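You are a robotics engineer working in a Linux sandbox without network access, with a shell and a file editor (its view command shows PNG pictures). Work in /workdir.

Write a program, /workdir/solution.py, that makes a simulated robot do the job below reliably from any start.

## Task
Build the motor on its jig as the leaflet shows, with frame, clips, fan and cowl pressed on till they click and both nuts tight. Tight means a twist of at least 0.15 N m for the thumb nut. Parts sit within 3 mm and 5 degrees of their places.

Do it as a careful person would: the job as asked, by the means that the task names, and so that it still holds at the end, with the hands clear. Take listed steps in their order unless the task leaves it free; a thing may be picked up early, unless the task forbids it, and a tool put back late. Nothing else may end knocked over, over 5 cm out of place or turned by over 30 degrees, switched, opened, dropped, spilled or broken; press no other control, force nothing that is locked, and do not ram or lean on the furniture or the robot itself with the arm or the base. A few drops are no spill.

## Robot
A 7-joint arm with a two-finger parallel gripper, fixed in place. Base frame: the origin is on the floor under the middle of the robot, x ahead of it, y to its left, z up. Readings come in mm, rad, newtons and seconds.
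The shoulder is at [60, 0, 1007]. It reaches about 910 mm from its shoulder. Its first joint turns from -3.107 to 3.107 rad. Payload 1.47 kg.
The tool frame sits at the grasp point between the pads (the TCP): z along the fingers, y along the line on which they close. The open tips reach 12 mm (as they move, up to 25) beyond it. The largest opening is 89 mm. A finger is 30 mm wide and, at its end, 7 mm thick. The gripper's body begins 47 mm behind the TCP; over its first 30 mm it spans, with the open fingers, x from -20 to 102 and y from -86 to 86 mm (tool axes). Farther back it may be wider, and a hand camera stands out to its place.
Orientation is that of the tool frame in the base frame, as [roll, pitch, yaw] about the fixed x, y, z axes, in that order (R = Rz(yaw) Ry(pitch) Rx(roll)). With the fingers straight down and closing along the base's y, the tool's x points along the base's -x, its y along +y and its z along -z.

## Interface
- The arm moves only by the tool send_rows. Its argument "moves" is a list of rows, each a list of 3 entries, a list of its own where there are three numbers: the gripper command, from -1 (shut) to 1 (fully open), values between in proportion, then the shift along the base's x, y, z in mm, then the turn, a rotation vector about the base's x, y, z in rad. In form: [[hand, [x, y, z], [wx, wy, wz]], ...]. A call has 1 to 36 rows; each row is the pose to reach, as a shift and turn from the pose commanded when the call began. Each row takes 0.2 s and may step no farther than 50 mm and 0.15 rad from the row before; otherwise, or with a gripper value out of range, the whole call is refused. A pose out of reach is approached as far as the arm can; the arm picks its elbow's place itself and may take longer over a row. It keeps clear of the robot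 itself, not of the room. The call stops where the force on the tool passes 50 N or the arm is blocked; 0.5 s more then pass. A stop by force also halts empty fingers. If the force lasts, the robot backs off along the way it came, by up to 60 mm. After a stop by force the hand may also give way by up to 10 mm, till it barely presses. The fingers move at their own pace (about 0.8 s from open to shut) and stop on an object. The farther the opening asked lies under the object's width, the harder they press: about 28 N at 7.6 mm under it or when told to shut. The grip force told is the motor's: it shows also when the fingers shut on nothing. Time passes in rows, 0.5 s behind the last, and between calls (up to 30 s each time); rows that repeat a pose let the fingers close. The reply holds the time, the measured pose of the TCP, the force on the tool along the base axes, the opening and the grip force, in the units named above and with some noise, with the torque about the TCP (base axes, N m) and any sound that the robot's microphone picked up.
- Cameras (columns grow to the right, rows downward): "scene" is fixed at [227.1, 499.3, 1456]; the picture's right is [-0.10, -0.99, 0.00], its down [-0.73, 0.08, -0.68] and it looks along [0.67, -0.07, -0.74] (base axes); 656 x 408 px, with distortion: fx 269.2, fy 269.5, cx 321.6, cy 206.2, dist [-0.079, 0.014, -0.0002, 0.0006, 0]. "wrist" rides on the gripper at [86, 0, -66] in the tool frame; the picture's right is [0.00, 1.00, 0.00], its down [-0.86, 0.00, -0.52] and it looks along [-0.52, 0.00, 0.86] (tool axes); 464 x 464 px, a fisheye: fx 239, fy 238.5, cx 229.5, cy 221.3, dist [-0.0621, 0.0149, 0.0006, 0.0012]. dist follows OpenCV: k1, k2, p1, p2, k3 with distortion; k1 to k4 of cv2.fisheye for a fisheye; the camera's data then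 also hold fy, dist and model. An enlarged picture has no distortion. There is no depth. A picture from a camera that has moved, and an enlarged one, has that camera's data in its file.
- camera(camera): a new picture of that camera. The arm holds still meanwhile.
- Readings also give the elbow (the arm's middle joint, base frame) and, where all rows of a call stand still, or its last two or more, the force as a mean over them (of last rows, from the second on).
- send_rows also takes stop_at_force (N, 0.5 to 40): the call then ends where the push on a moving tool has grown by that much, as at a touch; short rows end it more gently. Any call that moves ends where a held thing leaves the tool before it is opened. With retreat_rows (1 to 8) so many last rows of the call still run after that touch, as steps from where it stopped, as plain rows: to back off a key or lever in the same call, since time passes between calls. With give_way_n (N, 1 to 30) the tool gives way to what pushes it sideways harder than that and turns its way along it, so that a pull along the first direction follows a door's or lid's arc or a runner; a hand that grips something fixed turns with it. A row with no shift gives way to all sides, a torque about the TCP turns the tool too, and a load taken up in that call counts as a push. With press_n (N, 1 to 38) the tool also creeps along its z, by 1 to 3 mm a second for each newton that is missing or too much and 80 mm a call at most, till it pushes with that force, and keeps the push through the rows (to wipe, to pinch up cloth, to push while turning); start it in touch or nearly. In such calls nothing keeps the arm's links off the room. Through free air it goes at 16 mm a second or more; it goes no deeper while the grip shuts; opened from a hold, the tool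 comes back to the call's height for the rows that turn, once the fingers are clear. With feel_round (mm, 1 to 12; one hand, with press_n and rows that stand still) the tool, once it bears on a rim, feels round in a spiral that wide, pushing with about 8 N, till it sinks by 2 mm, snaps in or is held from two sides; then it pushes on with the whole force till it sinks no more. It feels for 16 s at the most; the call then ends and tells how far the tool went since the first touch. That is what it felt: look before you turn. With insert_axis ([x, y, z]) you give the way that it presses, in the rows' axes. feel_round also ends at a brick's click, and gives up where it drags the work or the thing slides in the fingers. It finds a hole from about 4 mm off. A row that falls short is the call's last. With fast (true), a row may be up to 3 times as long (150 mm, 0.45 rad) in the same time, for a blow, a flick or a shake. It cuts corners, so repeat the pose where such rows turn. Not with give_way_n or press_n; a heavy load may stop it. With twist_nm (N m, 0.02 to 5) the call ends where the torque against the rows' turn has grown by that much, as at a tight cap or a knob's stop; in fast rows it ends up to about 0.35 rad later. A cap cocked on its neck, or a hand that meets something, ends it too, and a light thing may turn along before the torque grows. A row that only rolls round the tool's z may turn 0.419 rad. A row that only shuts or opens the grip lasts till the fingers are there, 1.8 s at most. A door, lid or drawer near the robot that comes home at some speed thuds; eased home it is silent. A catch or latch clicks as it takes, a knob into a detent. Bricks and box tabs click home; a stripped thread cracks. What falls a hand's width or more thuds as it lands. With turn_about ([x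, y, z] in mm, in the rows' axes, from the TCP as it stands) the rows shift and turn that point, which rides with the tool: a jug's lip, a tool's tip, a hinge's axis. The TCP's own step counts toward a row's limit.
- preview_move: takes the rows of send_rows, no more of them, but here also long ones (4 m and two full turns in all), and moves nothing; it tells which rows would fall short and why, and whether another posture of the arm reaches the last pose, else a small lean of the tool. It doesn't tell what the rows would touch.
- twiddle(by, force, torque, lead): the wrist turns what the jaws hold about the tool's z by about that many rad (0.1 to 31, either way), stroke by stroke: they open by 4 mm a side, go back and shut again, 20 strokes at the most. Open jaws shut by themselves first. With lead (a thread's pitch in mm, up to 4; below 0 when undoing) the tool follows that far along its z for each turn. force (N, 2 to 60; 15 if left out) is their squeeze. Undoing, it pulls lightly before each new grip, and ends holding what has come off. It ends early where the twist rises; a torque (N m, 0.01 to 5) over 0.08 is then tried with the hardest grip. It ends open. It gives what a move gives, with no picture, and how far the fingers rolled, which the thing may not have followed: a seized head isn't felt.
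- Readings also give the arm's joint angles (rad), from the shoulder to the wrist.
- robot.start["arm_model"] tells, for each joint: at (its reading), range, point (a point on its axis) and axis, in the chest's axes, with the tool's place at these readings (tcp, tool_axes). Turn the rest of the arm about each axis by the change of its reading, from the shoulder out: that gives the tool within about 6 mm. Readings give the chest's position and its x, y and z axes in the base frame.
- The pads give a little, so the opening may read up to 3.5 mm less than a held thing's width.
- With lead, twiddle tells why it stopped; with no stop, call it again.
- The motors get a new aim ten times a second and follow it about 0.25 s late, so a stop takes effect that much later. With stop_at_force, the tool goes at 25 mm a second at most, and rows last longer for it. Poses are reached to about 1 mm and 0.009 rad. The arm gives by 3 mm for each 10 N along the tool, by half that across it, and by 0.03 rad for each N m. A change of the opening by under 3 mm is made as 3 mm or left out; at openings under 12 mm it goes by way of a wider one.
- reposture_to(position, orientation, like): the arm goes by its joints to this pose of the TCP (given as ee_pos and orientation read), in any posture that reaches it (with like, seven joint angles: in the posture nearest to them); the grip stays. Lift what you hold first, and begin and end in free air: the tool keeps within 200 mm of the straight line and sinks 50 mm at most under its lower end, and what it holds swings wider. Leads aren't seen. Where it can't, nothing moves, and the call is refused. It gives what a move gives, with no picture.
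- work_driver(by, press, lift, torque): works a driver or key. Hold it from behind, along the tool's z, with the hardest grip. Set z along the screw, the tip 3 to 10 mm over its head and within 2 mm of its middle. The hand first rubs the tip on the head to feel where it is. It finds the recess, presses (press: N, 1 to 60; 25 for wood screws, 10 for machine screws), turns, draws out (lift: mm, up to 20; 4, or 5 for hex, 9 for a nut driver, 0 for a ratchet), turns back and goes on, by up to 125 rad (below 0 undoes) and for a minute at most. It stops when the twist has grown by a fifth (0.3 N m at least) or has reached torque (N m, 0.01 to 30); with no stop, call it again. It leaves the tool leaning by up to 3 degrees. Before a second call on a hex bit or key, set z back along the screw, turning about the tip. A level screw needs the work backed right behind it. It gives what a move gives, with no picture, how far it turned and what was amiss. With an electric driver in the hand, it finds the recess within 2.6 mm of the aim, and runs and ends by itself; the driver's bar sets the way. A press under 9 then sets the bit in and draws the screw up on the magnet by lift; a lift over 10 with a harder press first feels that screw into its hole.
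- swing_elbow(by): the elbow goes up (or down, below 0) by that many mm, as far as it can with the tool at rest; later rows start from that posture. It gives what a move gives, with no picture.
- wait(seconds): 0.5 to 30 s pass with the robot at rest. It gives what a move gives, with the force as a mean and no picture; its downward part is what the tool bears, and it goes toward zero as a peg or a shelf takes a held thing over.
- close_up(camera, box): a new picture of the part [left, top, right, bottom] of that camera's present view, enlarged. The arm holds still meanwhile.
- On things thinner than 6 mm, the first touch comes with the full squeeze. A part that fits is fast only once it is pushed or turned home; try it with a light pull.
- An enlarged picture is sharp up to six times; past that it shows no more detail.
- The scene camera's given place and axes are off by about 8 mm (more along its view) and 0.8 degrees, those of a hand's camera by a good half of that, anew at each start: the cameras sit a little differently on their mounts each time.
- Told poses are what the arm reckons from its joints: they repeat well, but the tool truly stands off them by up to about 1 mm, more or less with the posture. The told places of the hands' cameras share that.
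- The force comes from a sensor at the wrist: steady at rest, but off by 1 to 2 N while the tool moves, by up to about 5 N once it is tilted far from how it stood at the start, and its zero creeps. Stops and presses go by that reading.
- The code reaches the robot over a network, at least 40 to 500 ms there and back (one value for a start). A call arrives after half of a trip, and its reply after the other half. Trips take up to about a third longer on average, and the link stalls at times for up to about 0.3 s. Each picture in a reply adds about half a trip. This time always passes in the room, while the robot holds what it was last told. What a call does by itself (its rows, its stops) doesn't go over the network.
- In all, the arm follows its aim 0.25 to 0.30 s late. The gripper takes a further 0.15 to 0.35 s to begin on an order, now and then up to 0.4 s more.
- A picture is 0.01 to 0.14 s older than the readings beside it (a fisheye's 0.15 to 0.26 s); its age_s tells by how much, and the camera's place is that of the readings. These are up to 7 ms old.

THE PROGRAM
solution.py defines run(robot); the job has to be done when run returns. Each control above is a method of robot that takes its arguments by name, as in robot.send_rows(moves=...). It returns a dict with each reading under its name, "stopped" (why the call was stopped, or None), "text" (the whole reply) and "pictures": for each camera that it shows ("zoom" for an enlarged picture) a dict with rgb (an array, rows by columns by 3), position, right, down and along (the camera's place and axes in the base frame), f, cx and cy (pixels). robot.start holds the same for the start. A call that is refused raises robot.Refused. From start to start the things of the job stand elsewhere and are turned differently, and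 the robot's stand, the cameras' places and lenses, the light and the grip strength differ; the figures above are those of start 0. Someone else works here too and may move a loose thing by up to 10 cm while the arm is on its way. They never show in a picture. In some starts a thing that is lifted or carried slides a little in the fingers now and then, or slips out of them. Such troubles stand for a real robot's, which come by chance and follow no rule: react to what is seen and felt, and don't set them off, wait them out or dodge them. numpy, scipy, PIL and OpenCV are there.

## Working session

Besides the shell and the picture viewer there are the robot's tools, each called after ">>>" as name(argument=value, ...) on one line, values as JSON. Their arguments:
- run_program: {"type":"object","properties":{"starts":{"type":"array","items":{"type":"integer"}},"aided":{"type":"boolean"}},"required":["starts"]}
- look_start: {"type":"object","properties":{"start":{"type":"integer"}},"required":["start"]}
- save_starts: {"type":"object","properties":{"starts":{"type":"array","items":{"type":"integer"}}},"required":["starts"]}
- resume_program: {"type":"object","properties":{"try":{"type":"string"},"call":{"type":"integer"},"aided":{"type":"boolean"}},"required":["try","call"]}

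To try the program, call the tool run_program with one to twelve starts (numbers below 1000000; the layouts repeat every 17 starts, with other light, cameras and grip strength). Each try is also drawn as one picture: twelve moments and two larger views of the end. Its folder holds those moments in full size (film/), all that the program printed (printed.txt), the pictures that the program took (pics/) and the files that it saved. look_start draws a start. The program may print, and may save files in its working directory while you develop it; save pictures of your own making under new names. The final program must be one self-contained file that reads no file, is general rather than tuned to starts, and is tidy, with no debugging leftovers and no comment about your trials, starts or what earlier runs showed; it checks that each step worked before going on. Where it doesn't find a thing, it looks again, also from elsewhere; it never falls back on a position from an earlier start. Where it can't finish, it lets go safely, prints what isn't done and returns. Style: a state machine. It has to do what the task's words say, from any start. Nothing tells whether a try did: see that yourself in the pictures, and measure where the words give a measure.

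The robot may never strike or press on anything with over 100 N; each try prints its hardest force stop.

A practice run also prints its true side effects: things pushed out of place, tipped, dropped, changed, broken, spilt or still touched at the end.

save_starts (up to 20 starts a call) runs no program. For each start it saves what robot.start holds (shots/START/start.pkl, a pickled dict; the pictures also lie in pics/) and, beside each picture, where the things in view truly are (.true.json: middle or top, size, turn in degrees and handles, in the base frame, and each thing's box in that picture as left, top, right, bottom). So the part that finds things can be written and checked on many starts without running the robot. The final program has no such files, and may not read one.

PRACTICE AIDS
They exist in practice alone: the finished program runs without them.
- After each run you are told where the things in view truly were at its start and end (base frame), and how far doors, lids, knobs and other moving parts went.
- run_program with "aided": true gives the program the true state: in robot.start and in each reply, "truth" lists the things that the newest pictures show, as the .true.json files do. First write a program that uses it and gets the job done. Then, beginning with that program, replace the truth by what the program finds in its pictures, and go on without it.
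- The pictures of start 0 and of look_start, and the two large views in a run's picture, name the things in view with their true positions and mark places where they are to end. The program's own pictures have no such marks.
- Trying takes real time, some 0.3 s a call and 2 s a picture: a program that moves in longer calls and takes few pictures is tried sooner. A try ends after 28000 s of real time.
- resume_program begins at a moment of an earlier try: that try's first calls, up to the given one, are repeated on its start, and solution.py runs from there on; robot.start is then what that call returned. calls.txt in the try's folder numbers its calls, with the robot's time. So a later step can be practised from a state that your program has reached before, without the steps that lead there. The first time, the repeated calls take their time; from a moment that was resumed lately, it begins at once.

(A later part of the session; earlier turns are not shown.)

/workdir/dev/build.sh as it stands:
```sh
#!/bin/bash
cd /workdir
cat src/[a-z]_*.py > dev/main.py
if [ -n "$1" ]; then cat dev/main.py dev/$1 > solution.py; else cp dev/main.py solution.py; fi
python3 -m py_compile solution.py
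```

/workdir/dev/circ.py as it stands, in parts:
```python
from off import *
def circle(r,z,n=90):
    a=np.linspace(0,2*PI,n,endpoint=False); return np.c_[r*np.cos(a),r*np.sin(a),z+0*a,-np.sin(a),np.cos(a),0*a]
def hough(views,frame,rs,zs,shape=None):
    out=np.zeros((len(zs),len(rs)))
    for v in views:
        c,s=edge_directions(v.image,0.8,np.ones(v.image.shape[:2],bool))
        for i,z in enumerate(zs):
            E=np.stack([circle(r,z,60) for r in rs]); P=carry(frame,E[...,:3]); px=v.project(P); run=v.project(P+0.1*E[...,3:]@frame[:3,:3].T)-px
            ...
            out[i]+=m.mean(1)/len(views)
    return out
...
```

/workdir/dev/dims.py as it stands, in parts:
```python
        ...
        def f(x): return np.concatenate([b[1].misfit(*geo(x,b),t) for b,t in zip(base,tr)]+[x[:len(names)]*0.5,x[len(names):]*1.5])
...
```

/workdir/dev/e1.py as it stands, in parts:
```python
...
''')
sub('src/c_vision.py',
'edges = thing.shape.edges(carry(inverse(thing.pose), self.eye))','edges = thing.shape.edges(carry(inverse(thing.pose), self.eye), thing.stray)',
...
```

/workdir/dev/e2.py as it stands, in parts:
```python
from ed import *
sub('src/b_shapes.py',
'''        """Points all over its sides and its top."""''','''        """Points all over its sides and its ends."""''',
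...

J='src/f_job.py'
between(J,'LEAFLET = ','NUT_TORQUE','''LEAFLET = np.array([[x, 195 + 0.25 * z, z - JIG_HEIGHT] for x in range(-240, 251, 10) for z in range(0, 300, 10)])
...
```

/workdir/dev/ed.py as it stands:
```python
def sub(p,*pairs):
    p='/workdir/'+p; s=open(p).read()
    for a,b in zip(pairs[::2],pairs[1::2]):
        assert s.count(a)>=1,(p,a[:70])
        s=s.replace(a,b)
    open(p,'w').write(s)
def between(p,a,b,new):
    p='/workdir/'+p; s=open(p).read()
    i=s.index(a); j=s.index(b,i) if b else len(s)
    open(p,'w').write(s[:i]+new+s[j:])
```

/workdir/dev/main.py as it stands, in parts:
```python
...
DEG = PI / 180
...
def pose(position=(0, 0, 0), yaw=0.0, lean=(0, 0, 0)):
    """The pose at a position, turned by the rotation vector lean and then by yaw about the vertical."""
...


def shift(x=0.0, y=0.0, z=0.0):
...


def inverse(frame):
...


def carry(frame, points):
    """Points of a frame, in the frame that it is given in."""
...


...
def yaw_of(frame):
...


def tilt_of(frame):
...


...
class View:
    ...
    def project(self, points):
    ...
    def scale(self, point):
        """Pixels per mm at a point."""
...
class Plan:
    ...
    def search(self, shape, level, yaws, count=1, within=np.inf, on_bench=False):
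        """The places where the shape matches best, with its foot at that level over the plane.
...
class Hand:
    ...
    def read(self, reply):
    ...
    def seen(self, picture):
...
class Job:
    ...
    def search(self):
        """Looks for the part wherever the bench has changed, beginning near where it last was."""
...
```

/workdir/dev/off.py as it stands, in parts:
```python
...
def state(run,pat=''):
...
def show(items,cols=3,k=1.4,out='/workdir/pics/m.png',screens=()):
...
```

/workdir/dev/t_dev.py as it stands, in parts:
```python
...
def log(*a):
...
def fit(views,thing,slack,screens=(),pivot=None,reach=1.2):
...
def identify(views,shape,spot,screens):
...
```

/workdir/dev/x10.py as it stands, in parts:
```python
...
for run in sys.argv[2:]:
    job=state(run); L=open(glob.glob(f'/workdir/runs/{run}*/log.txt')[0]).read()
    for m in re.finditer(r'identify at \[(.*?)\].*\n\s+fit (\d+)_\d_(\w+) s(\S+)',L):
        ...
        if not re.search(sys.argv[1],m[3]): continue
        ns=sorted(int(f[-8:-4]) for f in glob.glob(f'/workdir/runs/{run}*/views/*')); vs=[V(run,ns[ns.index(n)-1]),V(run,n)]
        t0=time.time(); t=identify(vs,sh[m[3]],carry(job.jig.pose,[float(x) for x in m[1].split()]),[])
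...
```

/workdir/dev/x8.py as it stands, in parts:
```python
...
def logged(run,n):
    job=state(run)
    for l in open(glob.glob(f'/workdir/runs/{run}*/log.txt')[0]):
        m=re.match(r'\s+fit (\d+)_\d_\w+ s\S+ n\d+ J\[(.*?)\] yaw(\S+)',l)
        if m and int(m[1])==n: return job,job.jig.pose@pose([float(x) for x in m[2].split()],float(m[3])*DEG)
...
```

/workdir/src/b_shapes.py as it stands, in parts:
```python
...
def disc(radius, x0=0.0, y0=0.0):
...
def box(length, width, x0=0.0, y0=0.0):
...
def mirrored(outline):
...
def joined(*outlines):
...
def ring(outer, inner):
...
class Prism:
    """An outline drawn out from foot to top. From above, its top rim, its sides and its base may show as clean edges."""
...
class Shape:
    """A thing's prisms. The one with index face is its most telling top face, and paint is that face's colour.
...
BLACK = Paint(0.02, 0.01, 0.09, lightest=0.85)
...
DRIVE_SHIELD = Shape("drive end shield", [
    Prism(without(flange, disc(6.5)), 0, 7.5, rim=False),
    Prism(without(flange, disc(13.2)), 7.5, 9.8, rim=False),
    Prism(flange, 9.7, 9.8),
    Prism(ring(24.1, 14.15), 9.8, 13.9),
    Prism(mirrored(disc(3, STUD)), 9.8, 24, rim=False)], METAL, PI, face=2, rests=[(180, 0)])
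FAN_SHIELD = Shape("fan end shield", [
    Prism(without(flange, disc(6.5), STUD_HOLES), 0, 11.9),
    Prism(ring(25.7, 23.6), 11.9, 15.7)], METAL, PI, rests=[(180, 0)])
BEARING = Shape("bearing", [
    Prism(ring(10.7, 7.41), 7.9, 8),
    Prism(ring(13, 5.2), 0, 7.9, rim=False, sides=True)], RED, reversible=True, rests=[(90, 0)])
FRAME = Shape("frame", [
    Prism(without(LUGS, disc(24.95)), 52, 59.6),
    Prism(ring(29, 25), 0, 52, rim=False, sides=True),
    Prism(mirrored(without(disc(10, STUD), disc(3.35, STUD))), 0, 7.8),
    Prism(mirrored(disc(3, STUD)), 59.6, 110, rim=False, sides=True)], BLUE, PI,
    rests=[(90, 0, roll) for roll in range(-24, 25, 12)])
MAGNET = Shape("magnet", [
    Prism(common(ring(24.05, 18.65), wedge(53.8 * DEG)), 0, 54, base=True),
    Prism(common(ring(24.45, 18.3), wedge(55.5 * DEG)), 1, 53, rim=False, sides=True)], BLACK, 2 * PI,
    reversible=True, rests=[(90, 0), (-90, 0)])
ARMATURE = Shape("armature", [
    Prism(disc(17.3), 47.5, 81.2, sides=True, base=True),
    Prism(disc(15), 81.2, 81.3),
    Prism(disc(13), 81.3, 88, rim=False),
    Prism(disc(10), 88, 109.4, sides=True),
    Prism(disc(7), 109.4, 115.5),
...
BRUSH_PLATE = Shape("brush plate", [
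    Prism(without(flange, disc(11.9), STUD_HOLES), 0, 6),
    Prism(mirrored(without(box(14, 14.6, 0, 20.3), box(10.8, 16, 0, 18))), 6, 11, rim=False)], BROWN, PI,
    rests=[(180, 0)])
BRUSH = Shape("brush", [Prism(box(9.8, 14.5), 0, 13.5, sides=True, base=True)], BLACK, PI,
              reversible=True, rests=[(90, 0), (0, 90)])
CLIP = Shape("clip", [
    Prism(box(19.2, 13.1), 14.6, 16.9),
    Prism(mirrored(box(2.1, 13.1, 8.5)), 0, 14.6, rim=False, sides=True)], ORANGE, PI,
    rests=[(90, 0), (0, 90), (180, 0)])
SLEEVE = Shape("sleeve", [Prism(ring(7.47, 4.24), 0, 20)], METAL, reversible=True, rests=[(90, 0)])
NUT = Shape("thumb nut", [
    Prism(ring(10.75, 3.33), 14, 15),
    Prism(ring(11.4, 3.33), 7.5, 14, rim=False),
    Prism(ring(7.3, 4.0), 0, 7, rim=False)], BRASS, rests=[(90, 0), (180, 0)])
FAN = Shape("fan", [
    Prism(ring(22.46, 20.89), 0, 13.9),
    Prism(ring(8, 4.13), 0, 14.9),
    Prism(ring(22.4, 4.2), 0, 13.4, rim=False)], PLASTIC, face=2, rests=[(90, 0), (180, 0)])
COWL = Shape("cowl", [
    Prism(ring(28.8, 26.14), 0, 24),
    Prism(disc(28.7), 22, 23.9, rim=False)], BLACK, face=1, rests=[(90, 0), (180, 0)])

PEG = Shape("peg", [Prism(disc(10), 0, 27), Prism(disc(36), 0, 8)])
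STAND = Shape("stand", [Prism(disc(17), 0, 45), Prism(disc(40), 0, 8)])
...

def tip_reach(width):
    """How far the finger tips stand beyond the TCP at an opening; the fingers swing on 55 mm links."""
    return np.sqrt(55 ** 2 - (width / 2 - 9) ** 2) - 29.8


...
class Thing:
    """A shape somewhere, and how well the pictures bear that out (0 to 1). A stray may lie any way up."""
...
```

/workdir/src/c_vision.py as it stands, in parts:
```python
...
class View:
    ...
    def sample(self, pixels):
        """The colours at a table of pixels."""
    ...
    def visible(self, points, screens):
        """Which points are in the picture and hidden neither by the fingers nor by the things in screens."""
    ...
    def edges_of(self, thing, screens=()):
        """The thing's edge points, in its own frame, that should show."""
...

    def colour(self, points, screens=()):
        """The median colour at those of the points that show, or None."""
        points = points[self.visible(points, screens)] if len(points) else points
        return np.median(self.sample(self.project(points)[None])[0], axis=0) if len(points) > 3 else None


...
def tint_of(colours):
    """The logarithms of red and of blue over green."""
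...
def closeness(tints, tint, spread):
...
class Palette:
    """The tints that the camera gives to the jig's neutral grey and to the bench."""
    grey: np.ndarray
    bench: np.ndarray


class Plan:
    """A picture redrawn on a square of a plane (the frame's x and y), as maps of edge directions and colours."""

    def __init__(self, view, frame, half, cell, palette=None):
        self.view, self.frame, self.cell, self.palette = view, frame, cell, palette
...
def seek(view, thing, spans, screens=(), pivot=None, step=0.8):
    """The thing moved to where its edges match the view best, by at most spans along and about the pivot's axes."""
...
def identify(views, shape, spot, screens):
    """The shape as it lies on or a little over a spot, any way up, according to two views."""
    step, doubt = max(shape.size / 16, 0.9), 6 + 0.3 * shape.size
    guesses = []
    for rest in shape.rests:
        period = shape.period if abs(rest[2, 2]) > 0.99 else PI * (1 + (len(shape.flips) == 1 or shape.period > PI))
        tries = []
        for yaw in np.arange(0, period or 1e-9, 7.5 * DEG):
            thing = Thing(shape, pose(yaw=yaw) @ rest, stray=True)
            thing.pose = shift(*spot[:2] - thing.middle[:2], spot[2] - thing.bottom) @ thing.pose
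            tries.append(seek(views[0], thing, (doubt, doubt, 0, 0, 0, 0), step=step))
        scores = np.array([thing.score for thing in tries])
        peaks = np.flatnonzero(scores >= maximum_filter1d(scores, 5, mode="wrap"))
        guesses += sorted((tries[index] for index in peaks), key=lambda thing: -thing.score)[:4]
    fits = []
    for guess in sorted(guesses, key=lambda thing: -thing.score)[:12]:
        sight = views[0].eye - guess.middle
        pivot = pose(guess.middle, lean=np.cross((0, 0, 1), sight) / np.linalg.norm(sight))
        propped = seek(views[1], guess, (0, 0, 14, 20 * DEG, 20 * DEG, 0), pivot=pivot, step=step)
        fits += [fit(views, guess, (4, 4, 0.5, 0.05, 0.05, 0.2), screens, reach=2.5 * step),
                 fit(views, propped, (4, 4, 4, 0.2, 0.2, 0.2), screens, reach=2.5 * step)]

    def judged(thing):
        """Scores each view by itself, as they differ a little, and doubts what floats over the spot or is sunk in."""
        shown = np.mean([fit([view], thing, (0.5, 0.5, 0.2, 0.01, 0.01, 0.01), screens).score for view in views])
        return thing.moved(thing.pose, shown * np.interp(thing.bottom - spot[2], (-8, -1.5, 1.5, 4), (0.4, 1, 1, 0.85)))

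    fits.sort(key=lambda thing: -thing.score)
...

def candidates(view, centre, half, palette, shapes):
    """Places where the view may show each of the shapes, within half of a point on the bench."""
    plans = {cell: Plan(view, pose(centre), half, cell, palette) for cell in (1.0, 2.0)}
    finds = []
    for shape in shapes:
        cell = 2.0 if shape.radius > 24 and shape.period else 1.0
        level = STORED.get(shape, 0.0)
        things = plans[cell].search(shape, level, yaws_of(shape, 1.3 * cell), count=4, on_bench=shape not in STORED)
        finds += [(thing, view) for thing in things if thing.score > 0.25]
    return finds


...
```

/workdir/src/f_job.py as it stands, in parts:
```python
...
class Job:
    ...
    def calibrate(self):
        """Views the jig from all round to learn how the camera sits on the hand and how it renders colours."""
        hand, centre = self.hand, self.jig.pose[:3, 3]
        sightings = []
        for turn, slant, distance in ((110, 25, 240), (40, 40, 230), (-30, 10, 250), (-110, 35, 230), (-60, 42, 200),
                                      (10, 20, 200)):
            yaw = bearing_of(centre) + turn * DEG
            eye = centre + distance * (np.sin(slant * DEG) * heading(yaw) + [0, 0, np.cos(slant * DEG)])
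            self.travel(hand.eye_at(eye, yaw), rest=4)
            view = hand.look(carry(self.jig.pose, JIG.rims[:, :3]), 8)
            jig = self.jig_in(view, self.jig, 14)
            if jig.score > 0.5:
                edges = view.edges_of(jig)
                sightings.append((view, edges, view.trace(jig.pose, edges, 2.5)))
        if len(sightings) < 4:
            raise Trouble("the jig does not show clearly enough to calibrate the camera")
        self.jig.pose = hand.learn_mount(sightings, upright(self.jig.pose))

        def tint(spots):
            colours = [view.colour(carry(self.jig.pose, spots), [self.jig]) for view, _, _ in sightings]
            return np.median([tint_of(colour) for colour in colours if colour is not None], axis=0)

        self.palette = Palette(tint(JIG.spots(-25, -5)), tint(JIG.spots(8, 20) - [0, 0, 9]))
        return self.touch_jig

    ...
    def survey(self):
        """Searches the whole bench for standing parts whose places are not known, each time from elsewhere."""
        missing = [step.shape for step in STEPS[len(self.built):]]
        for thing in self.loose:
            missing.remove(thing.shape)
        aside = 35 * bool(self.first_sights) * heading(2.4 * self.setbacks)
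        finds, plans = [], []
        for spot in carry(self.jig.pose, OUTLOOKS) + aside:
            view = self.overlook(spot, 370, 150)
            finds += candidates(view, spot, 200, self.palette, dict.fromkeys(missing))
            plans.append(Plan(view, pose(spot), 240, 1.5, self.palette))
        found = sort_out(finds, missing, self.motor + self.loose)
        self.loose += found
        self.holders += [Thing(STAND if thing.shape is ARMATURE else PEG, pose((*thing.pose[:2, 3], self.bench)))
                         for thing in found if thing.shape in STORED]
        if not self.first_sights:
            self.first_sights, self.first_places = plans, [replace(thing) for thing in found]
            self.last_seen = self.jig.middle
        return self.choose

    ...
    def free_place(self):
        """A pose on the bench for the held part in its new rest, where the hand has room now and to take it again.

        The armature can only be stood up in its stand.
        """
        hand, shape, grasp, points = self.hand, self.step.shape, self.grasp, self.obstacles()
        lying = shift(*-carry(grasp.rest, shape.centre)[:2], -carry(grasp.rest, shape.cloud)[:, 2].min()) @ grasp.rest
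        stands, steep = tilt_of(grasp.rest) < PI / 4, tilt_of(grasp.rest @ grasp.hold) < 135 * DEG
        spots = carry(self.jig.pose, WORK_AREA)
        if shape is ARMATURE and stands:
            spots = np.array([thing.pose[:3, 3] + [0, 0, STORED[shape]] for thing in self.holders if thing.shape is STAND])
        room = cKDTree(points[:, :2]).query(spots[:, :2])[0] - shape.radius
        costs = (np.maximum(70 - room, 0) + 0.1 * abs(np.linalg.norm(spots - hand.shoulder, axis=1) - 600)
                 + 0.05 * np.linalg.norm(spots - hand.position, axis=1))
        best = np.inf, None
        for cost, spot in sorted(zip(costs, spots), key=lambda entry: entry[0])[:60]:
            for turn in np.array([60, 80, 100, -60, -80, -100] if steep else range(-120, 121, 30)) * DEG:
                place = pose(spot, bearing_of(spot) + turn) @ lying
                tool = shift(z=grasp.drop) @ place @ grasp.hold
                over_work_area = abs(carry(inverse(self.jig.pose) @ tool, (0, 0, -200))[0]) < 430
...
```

View /workdir/pics/m.png

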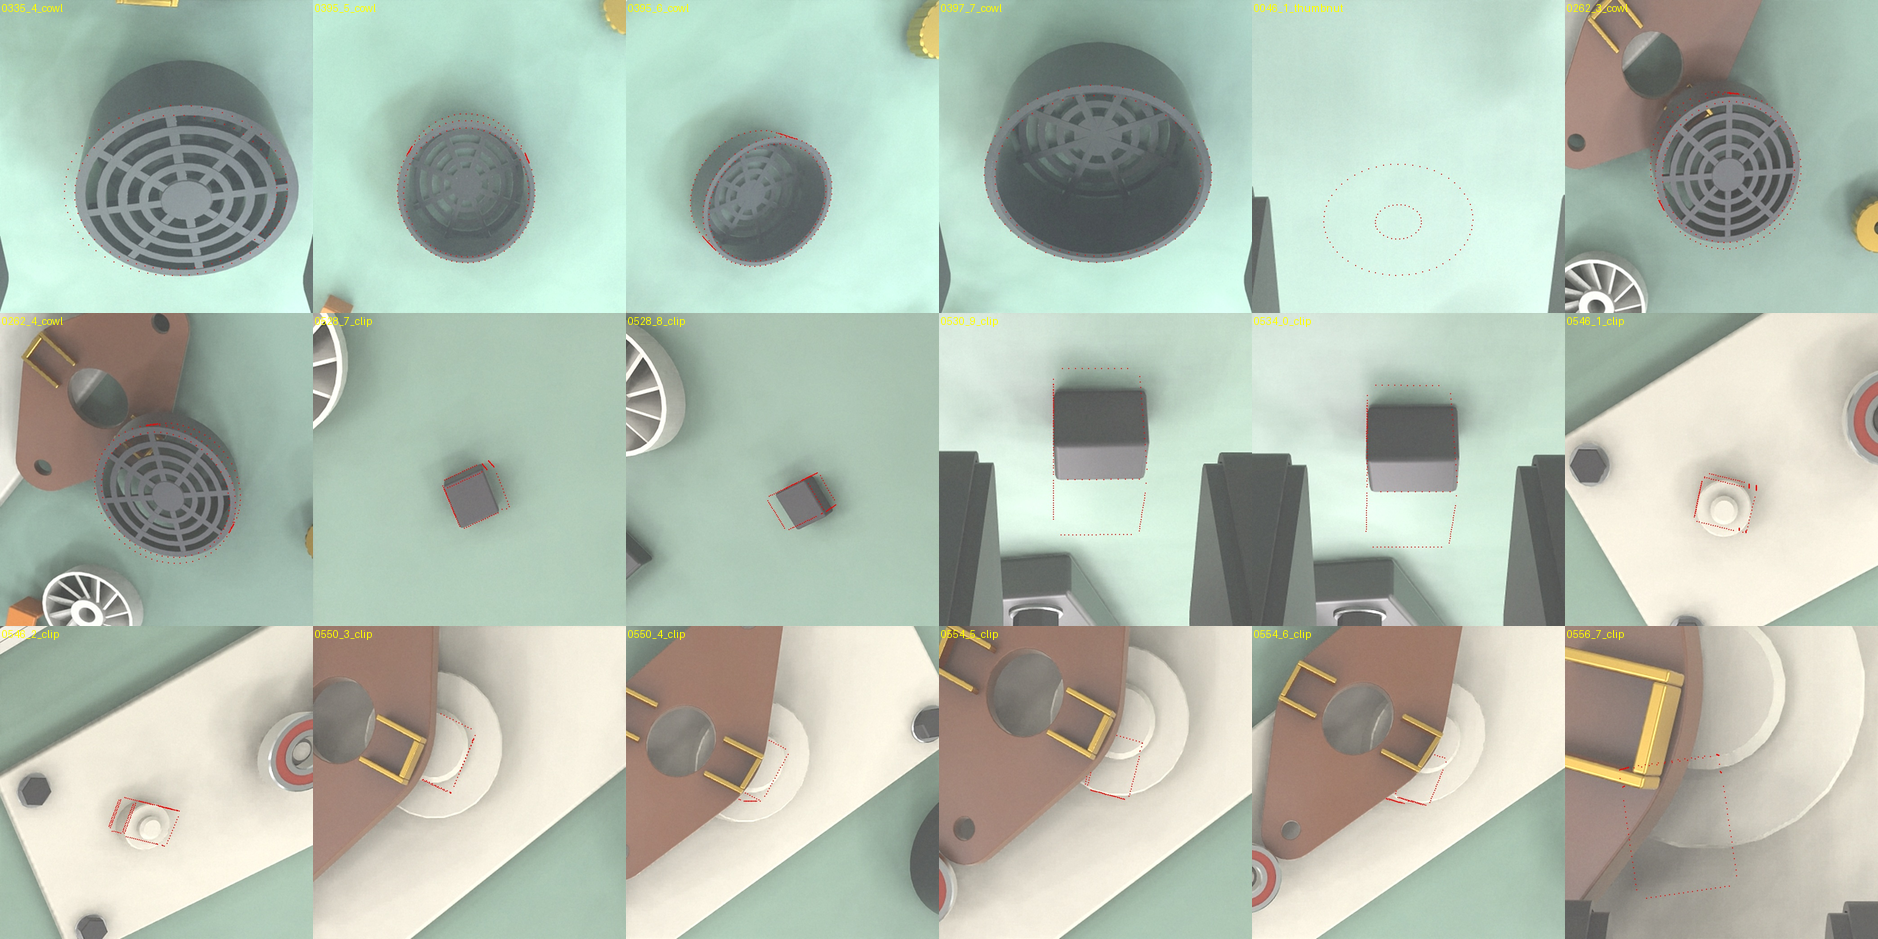

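```bash
cd /workdir/dev && cat > x12.py <<'E'
from dims import *
ims=[]
for run in ('024_start1','024_start6'):
    job=state(run,'_choose'); job0=None
    ns=sorted(int(f[-8:-4]) for f in glob.glob(f'/workdir/runs/{run}*/views/*'))[:12]
    for c,h in (((235,80),140),((-325,50),70)):
        P=job.jig.pose@shift(*c,-26)
        v=min((V(run,n) for n in ns),key=lambda v:np.linalg.norm(v.project(P[:3,3])-232))
        g=np.arange(-h,h,0.4); gy=np.arange(70,-70,-0.4); x,y=np.meshgrid(g,gy)
        px=v.project(carry(P,np.stack([x,y,0*x],-1))).astype(np.float32)
        im=cv2.remap(v.picture['rgb'][...,::-1].copy(),px[...,0],px[...,1],2)
        for a in range(-400,401,20):
            if abs(a-c[0])<h: u=int((a-c[0]+h)/.4); cv2.line(im,(u,0),(u,350),(0,0,255),1); cv2.putText(im,str(a),(u+1,10),0,.35,(0,0,0),1)
            if abs(a-c[1])<70: u=int((c[1]+70-a)/.4); cv2.line(im,(0,u),(999,u),(0,0,255),1); cv2.putText(im,str(a),(1,u-1),0,.35,(0,0,0),1)
        ims.append(im)
    print([(t.shape.name,carry(inverse(job.jig.pose),t.pose[:3,3]).round(1)) for t in job.holders])
cv2.imwrite('/workdir/pics/m.png',np.vstack([np.hstack(ims[:2]),np.hstack(ims[2:])]))
import re
def logged(run,n):
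    job=state(run)
    for l in open(glob.glob(f'/workdir/runs/{run}*/log.txt')[0]):
        m=re.match(r'\s+fit (\d+)_\d_\w+ s\S+ n\d+ J\[(.*?)\] yaw(\S+)',l)
        if m and int(m[1])==n: return job,job.jig.pose@pose([float(x) for x in m[2].split()],float(m[3])*DEG)
for run in ('024_start9','024_start4','024_start6'):
    L=open(f'/workdir/runs/{run}/log.txt').read(); n=int(re.search(r'fit (\d+)_\d_cowl',L)[1]); job,P=logged(run,n)
    rs=np.arange(2.5,30,0.05); H=hough([V(run,n)],P,rs,np.array([24.0]))[0]
    print([(round(float(rs[i]),2),round(float(H[i]),2)) for i in np.flatnonzero((H>=maximum_filter1d(H,15))&(H>.35))])
E
python3 x12.py
```

```text
[('peg', array([216.7,  80.1, -34. ])), ('peg', array([161.7,  80.2, -34. ])), ('peg', array([297.1,  80.2, -34. ])), ('stand', array([-325.,   50.,  -34.]))]
[('peg', array([216.9,  80.1, -34. ])), ('peg', array([162. ,  80.1, -34. ])), ('peg', array([296.7,  80.8, -34. ])), ('stand', array([-325. ,   49.9,  -34. ]))]
[(6.35, 0.75), (10.15, 0.73), (12.05, 0.76), (15.55, 0.81), (17.6, 0.82), (21.05, 0.85), (23.1, 0.84), (26.25, 0.87), (28.8, 0.9)]
[(6.35, 0.75), (10.1, 0.77), (12.0, 0.79), (15.55, 0.83), (17.55, 0.86), (21.0, 0.88), (23.05, 0.88), (26.2, 0.89), (28.75, 0.95)]
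[(6.35, 0.79), (10.15, 0.73), (12.0, 0.77), (15.55, 0.84), (17.55, 0.81), (21.05, 0.86), (23.05, 0.85), (26.2, 0.89), (28.75, 0.9)]
```

View /workdir/pics/m.png

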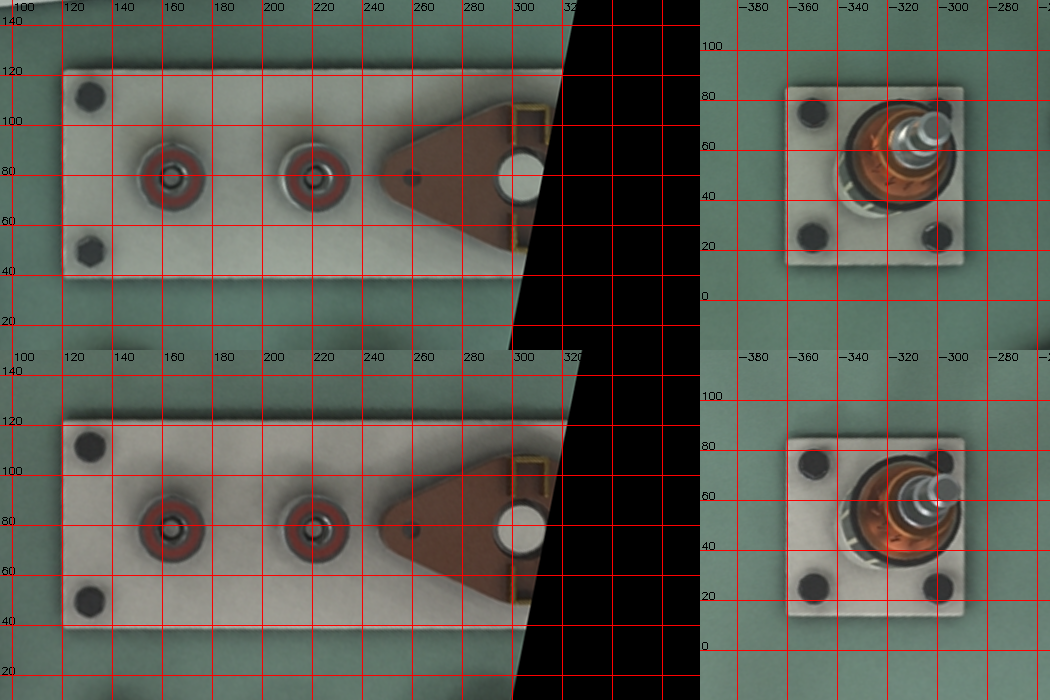

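```bash
cd /workdir/dev && python3 - <<'E'
from ed import *
F='src/b_shapes.py'
sub(F,'''    Prism(ring(28.8, 26.14), 0, 24),
    Prism(disc(28.7), 22, 23.9, rim=False)], BLACK, face=1, rests=[(90, 0), (180, 0)])
''','''    Prism(ring(28.8, 26.2), 0, 24),
    Prism(joined(disc(6.35), ring(12.03, 10.15), ring(17.57, 15.55), ring(23.07, 21.03)), 22, 24),
    Prism(disc(28.7), 22.1, 23.9, rim=False)], BLACK, face=2, rests=[(90, 0), (180, 0)])
''')
between(F,'PEG = Shape','def tip_reach','''
def holder(length, width, radius, height):
    """A bolted plate with a post on it."""
    bolts = mirrored(disc(6, length / 2 - 11, width / 2 - 11))
    return Shape("holder", [Prism(box(length, width), 0, 8), Prism(bolts, 8, 12), Prism(disc(radius), 8, height)])


HOLDERS = {BEARING: holder(84, 84, 9, 27), BRUSH_PLATE: holder(140, 84, 17, 24), ARMATURE: holder(72, 72, 17, 45)}
STORED = {BEARING: 18.0, BRUSH_PLATE: 18.0, ARMATURE: 8.0}      # how high their holders keep these over the bench


''')
sub('src/f_job.py','''Thing(STAND if thing.shape is ARMATURE else PEG, pose((*thing.pose[:2, 3], self.bench)))
                         for thing in found if thing.shape in STORED]''','''Thing(HOLDERS[thing.shape], pose((*thing.pose[:2, 3], self.bench), yaw_of(self.jig.pose)))
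                         for thing in found if thing.shape in STORED]''',
'''            spots = np.array([thing.pose[:3, 3] + [0, 0, STORED[shape]] for thing in self.holders if thing.shape is STAND])
''','''            spots = np.array([carry(thing.pose, (0, 0, STORED[shape]))
                              for thing in self.holders if thing.shape is HOLDERS[shape]])
''')
between('src/c_vision.py','        fits += [fit(views, guess, (4, 4, 0.5','def candidates(','''        fits += [(1.0, fit(views, guess, (4, 4, 0.5, 0.02, 0.02, 0.2), screens, reach=2.5 * step)),
                 (0.8, fit(views, propped, (4, 4, 4, 0.2, 0.2, 0.2), screens, reach=2.5 * step))]

    def merit(entry):
        """How many edges a fit explains, weighed by how likely it is that the thing lies so."""
        weight, thing = entry
        thing.score = support(views, thing, screens)
        sunk = np.clip((spot[2] - 1.5 - thing.bottom) / 6, 0, 1)
        return weight * (1 - sunk) * (thing.score - 0.25) * sum(len(view.edges_of(thing, screens)) for view in views)

    return max(sorted(fits, key=lambda entry: -entry[0] * entry[1].score)[:12], key=merit)[1]


def support(views, thing, screens):
    """The thing's score in views that may disagree by a fraction of a millimetre."""
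    return np.mean([fit([view], thing, (0.5, 0.5, 0.2, 0.01, 0.01, 0.01), screens).score for view in views])


''')
sub('src/c_vision.py','''    def colour(self, points, screens=()):
        """The median colour at those of the points that show, or None."""
        points = points[self.visible(points, screens)] if len(points) else points
        return np.median(self.sample(self.project(points)[None])[0], axis=0) if len(points) > 3 else None
''','''    def tints(self, points, screens):
        """The tints at those of the points that show."""
        pixels = self.project(points)
        return tint_of(self.sample(pixels[None])[0])[self.visible(points, screens)]
''','''    grey: np.ndarray
    bench: np.ndarray
''','''    grey: np.ndarray
    bench: np.ndarray

    def share(self, view, thing, screens):
        """How much of what shows of the thing has its colour."""
        tints, paint = view.tints(thing.cloud, [thing, *screens]), thing.shape.paint
        return closeness(tints - self.grey, [paint.red, paint.blue], paint.spread).sum() / max(len(tints), 1)
''')
between('src/f_job.py','        def tint(spots):','        self.palette = Palette','''        def tint(spots):
            return np.median(np.vstack([view.tints(carry(self.jig.pose, spots), [self.jig]) for view, _, _ in sightings]), 0)

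''')
E
./build.sh t_dev.py; cat > x10.py <<'E'
from dims import *
import re,main
from multiprocessing import Pool
main.PEG=HOLDERS[BEARING]; main.STAND=HOLDERS[ARMATURE]
sh={'clip':CLIP,'brush':BRUSH,'sleeve':SLEEVE,'magnet':MAGNET,'thumbnut':NUT,'frame':FRAME,'armature':ARMATURE,'bearing':BEARING,'brushpla':BRUSH_PLATE,'fan':FAN,'cowl':COWL,'driveend':DRIVE_SHIELD,'fanendsh':FAN_SHIELD}
cases=[]
for run in sys.argv[2:]:
    L=open(glob.glob(f'/workdir/runs/{run}*/log.txt')[0]).read(); seen=[]
    for m in re.finditer(r'identify at \[(.*?)\].*\n\s+fit (\d+)_\d_(\w+) s(\S+)',L):
        sp=np.array([float(x) for x in m[1].split()])
        if not re.search(sys.argv[1],m[3]) or any(k==m[3] and np.linalg.norm(sp-o)<12 for k,o in seen): continue
        seen.append((m[3],sp)); cases.append((run,int(m[2]),m[3],sp,m[4]))
def one(c):
    run,n,k,sp,old=c; job=state(run)
    ns=sorted(int(f[-8:-4]) for f in glob.glob(f'/workdir/runs/{run}*/views/*')); vs=[V(run,ns[ns.index(n)-1]),V(run,n)]
    t=identify(vs,sh[k],carry(job.jig.pose,sp),[])
    clean=support(vs,replace(t,stray=False),[]) if tilt_of(t.pose)<.5 else 0
    col=max(job.palette.share(v,t,[]) for v in vs)
    v=vs[0]; im=v.picture['rgb'][...,::-1].copy(); im=(np.clip(im/np.percentile(im,99.5),0,1)**0.7*255).astype(np.uint8)
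    p=v.project(t.cloud); c0=(p.min(0)+p.max(0))/2; h=np.ptp(p,axis=0).max()*.65; kk=95/h
    im=cv2.warpAffine(im,np.array([[kk,0,95-kk*c0[0]],[0,kk,95-kk*c0[1]]]),(190,190),flags=2)
    for q in (v.project(carry(t.pose,v.edges_of(t)[:,:3]))-c0)*kk+95: im[int(q[1])%190,int(q[0])%190]=(0,0,255)
    for i,s in enumerate((f'{run[-1]}:{n} {k[:6]} t{tilt_of(t.pose)/DEG:.0f} b{t.bottom-job.bench:.0f}',f's{t.score:.2f} c{clean:.2f} p{col:.2f}')):
        for cc,w in (((0,0,0),3),((0,255,255),1)): cv2.putText(im,s,(2,12+172*i),0,0.45,cc,w)
    return t.score,im
cv2.setNumThreads(1)
with Pool(2) as P: R=P.map(one,cases)
ims=[im for s,im in R if s>0.33]; print(len(R),len(ims))
while len(ims)%10: ims.append(0*ims[0])
cv2.imwrite('/workdir/pics/m.png',np.vstack([np.hstack(ims[i:i+10]) for i in range(0,len(ims),10)]))
E
time python3 x10.py . 024_start1 024_start9 024_start4 024_start6
```

```text
94 72
real	1m45.657s
user	3m27.325s
sys	0m0.406s
```

View /workdir/pics/m.png

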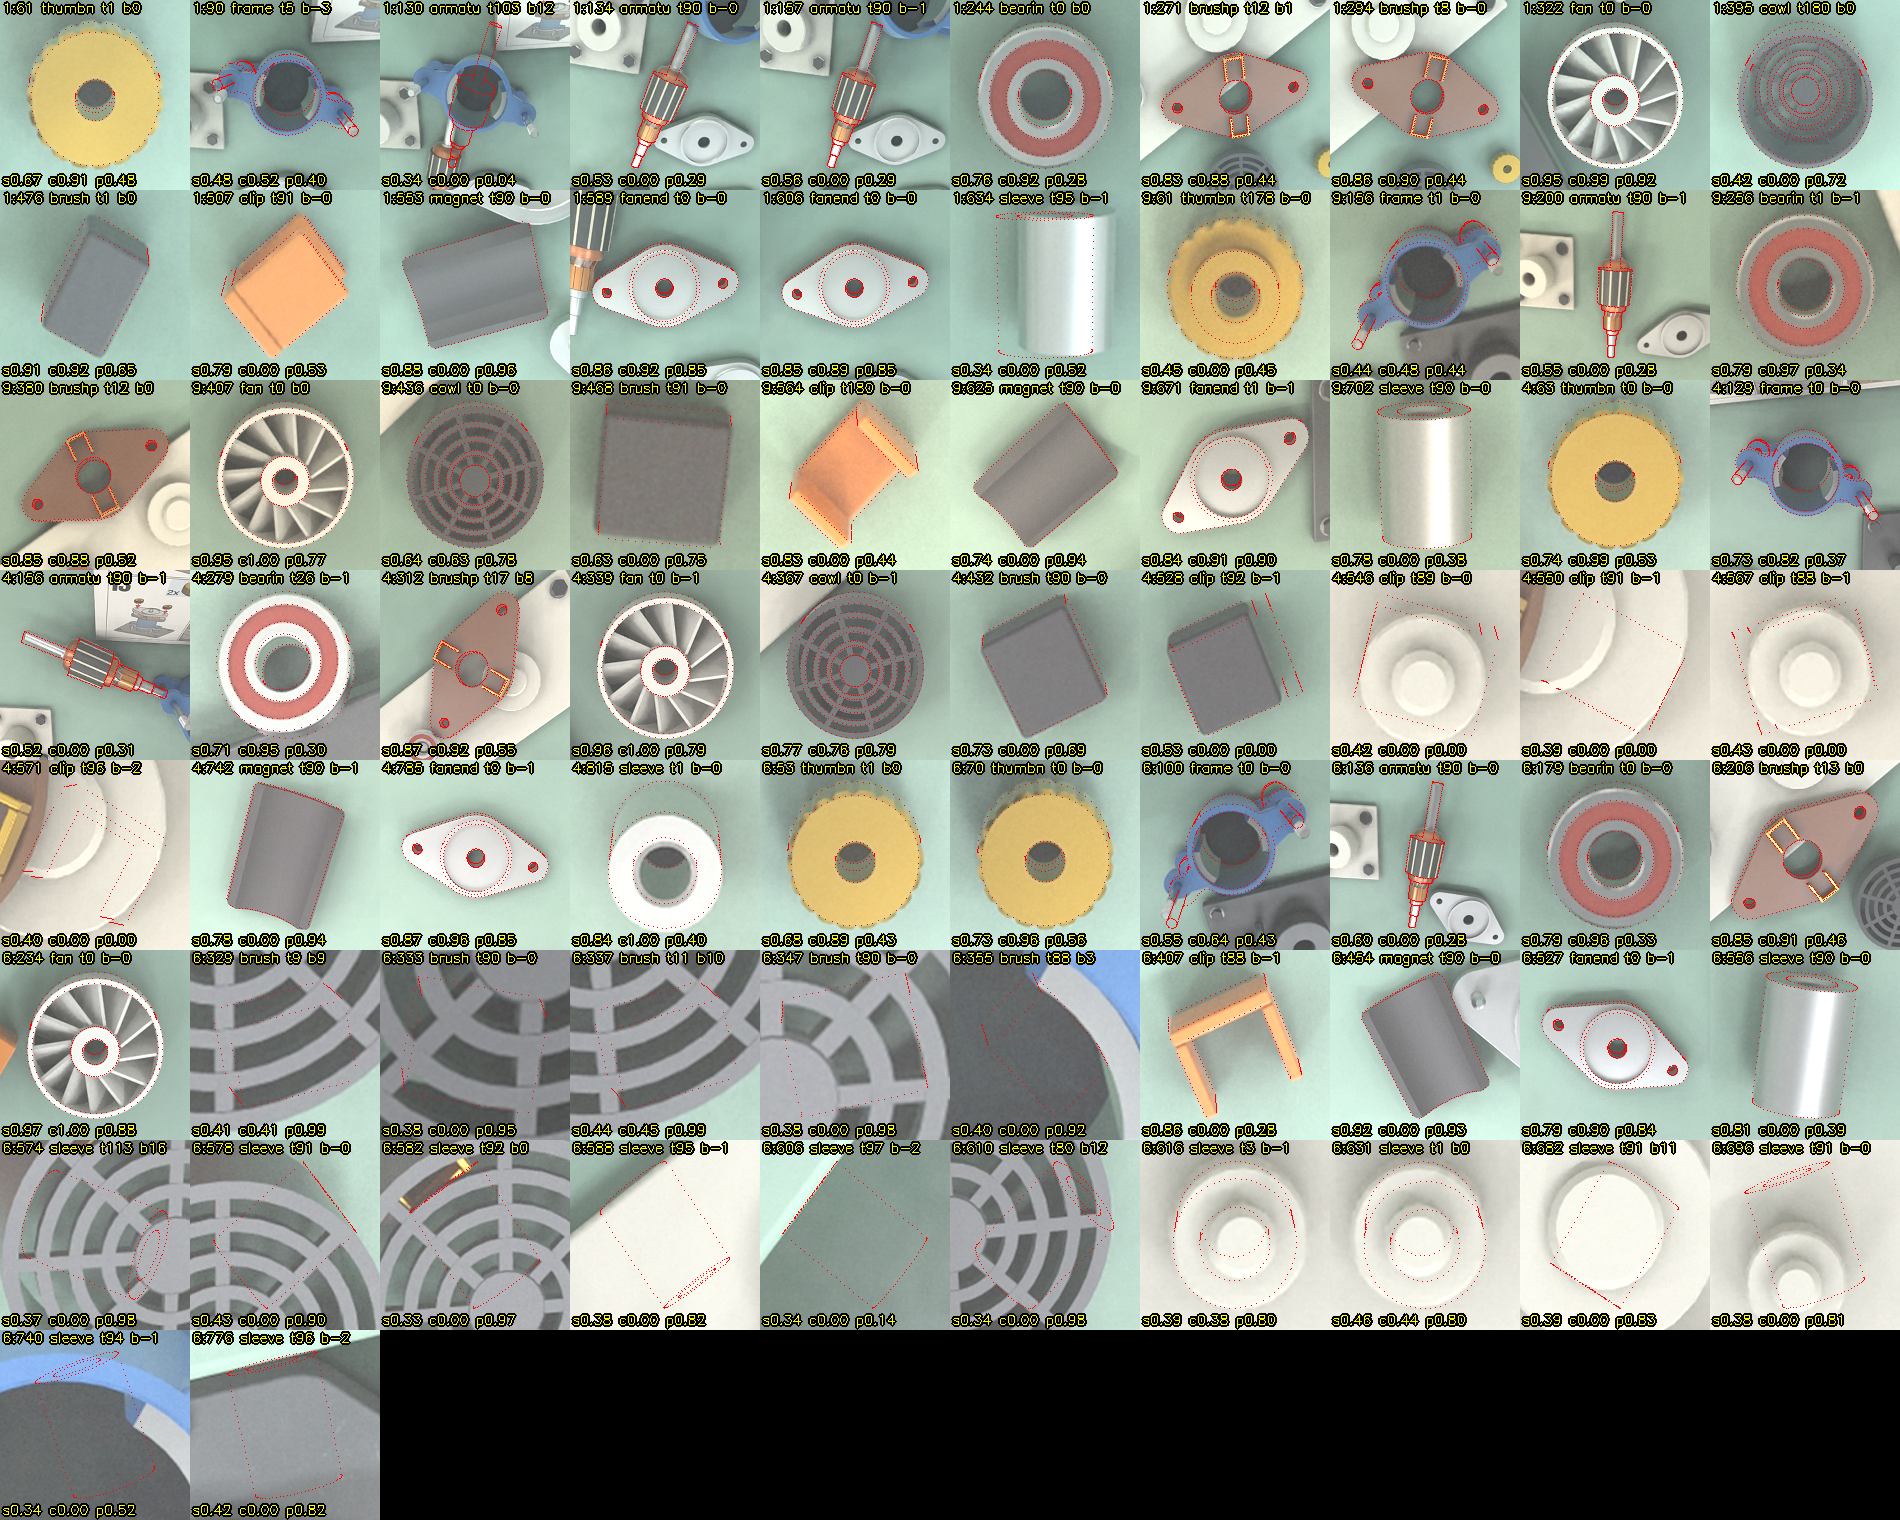

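```bash
cd /workdir/dev && cat > x13.py <<'E'
from dims import *
import main
main.PEG=HOLDERS[BEARING]; main.STAND=HOLDERS[ARMATURE]
its=[]
for run,n,P in (('024_start9',156,pose((635,353,740),-30*DEG)),('024_start6',100,pose((640,354,740),-29*DEG))):
    job=state(run); vs=[V(run,n-2),V(run,n)]
    t=Thing(FRAME,P,stray=True); t=fit(vs,t,(2,2,.5,.01,.01,.05),reach=2)
    i=identify(vs,FRAME,P[:3,3],[])
    print(t.score,support(vs,t,[]),support(vs,replace(t,stray=False),[]),t.pose[:3,3],yaw_of(t.pose)/DEG,'|',i.score,i.pose[:3,3],yaw_of(i.pose)/DEG,[round(v.scale(P[:3,3]),2) for v in vs],[round(tilt_of(v.tool)/DEG) for v in vs])
    its+=[(v,[t]) for v in vs]
show(its,4,1.0)
E
python3 x13.py
```

```text
0.747482502271186 0.757859589552398 0.8184589316775781 [634.57 353.03 739.89] -30.045741170627966 | 0.7616982073624813 [634.6  353.   739.91] 149.93657979486318 [np.float64(1.23), np.float64(0.73)] [180, 180]
0.7678109228784875 0.7911281251212123 0.8472588442100637 [639.   353.2  739.93] -28.631718623363035 | 0.7962574462574463 [639.   353.18 739.93] 151.35929196831526 [np.float64(1.21), np.float64(0.74)] [180, 180]
```

View /workdir/pics/m.png

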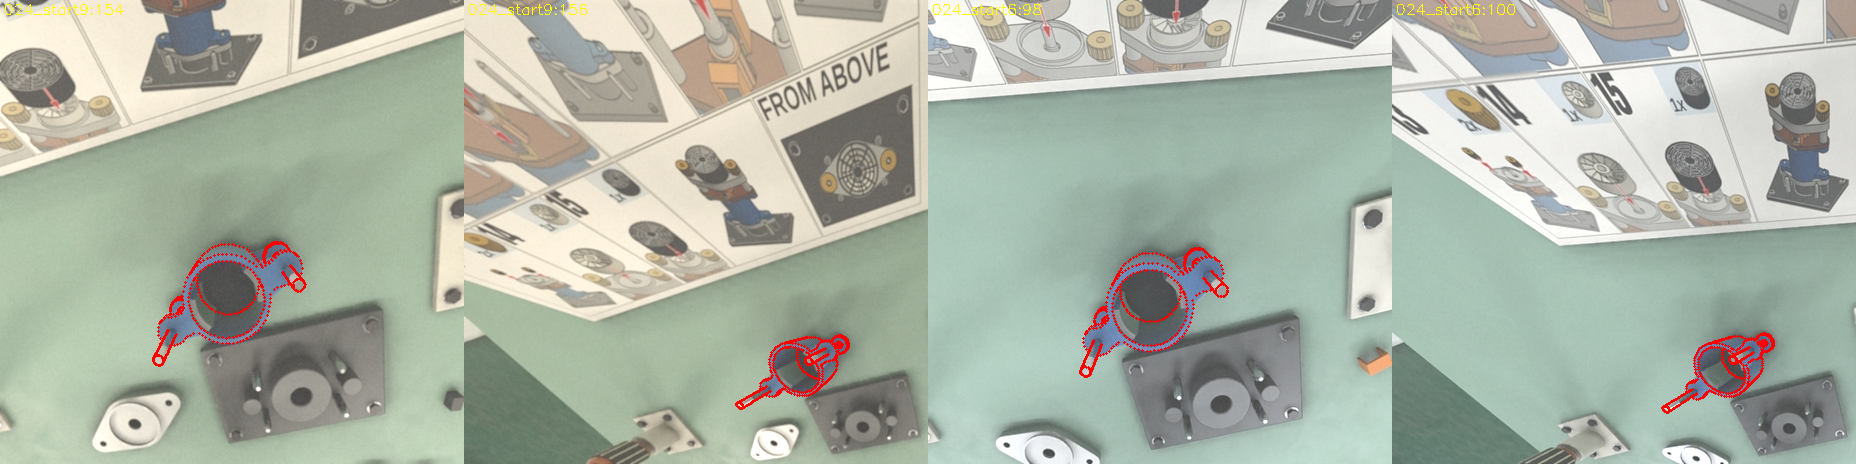

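```bash
cd /workdir/dev && python3 - <<'E'
from ed import *
between('src/c_vision.py','        sight = views[0].eye - guess.middle','    def merit(','''        guess = seek(views[0], guess, (step, step, 0, 0, 0, 4 * DEG), step=step / 3)
        sight = views[0].eye - guess.middle
        pivot = pose(guess.middle, lean=np.cross((0, 0, 1), sight) / np.linalg.norm(sight))
        propped = seek(views[1], guess, (0, 0, 14, 20 * DEG, 20 * DEG, 0), pivot=pivot, step=max(step / 2, 0.9))
        propped = seek(views[0], propped, (step, step, 0, 0, 0, 3 * DEG), step=step / 3)
        fits += [(1.0, fit(views, guess, (4, 4, 0.5, 0.02, 0.02, 0.2), screens, reach=2.2)),
                 (0.8, fit(views, propped, (4, 4, 4, 0.2, 0.2, 0.2), screens, reach=2.5))]

''')
sub('dev/x10.py','if s>0.33]','if s>0.25]')
E
./build.sh t_dev.py; time python3 x10.py 'frame|cowl|arma|nut|plat' 024_start1 024_start9 024_start4 024_start6
```

```text
28 23
real	0m51.990s
user	1m32.989s
sys	0m0.217s
```

View /workdir/pics/m.png

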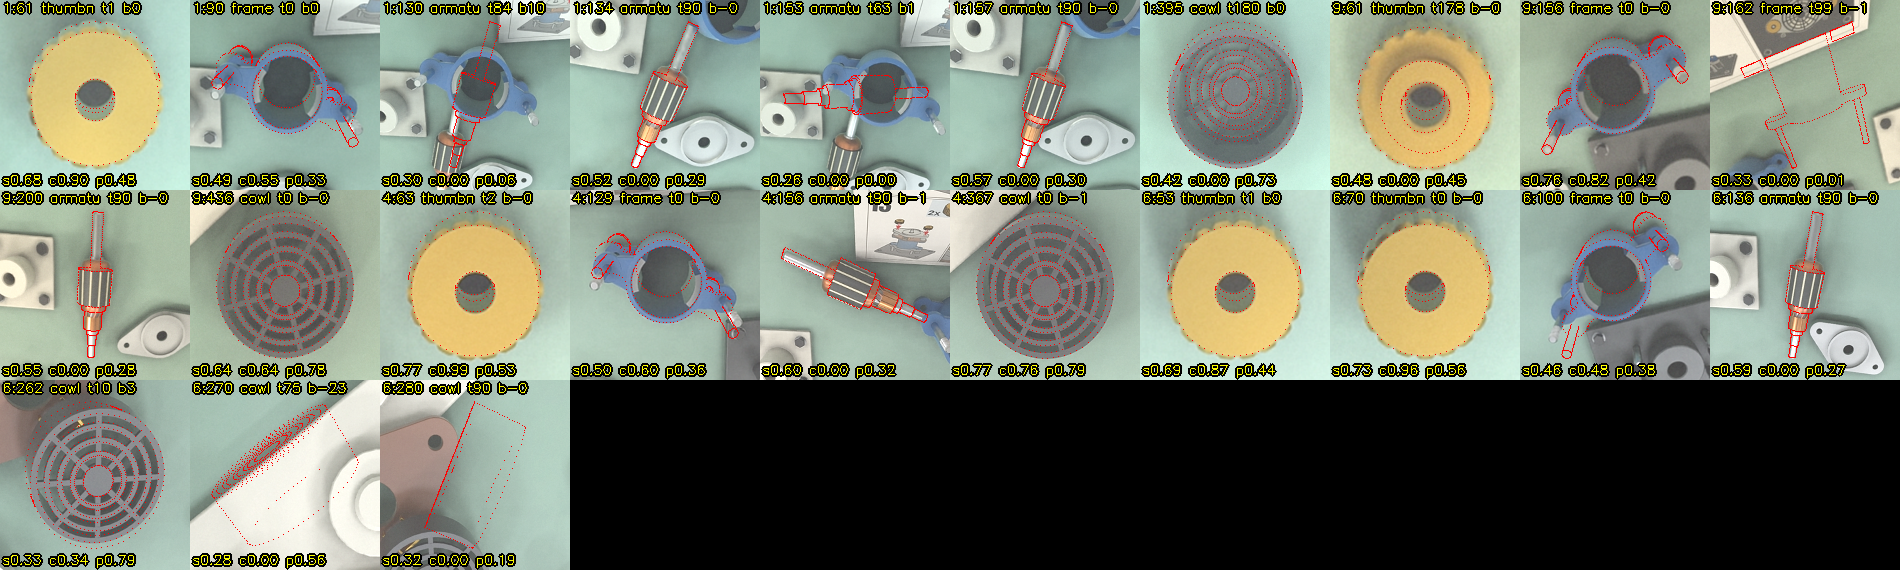

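```bash
cd /workdir/dev && python3 - <<'E'
from ed import *
sub('src/c_vision.py','step, doubt = max(shape.size / 16, 0.9), 6','step, doubt = np.clip(shape.size / 20, 0.9, 2.0), 6',
'(step, step, 0, 0, 0, 4 * DEG), step=step / 3)','(step, step, 0, 0, 0, 9 * DEG), step=step / 2)',
'step=max(step / 2, 0.9))','step=step)','(step, step, 0, 0, 0, 3 * DEG), step=step / 3)','(step, step, 0, 0, 0, 3 * DEG), step=step / 2)')
sub('dev/x10.py','    v=vs[0]; im=',"    print(run[-1],n,k,'s%.2f c%.2f p%.2f t%.0f b%.1f'%(t.score,clean,col,tilt_of(t.pose)/DEG,t.bottom-job.bench)) if t.score>.3 else 0\n    v=vs[0]; im=")
E
./build.sh t_dev.py; time python3 x10.py 'frame|cowl|arma|plat' 024_start1 024_start9 024_start4 024_start6
```

```text
1 153 armature s0.33 c0.00 p0.00 t99 b-0.3
1 157 armature s0.54 c0.00 p0.29 t90 b-0.4
1 342 cowl s0.64 c0.67 p0.70 t0 b0.3
1 395 cowl s0.42 c0.00 p0.72 t180 b0.3
9 156 frame s0.76 c0.82 p0.42 t0 b-0.2
4 156 armature s0.55 c0.00 p0.32 t90 b-0.6
4 367 cowl s0.78 c0.76 p0.79 t0 b-1.1
6 100 frame s0.79 c0.85 p0.44 t0 b-0.2
6 288 cowl s0.31 c0.00 p0.22 t98 b13.3
1 90 frame s0.70 c0.78 p0.34 t0 b-0.1
1 134 armature s0.51 c0.00 p0.29 t90 b-0.2
9 200 armature s0.61 c0.00 p0.28 t90 b-0.6
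9 436 cowl s0.63 c0.64 p0.79 t0 b-0.4
4 129 frame s0.73 c0.82 p0.37 t0 b-0.1
6 136 armature s0.59 c0.00 p0.27 t90 b-0.4
6 262 cowl s0.33 c0.35 p0.79 t10 b2.8
6 270 cowl s0.32 c0.00 p0.52 t72 b-25.7
6 280 cowl s0.34 c0.00 p0.21 t90 b-0.3
23 20
real	0m53.560s
user	1m43.931s
sys	0m0.260s
```

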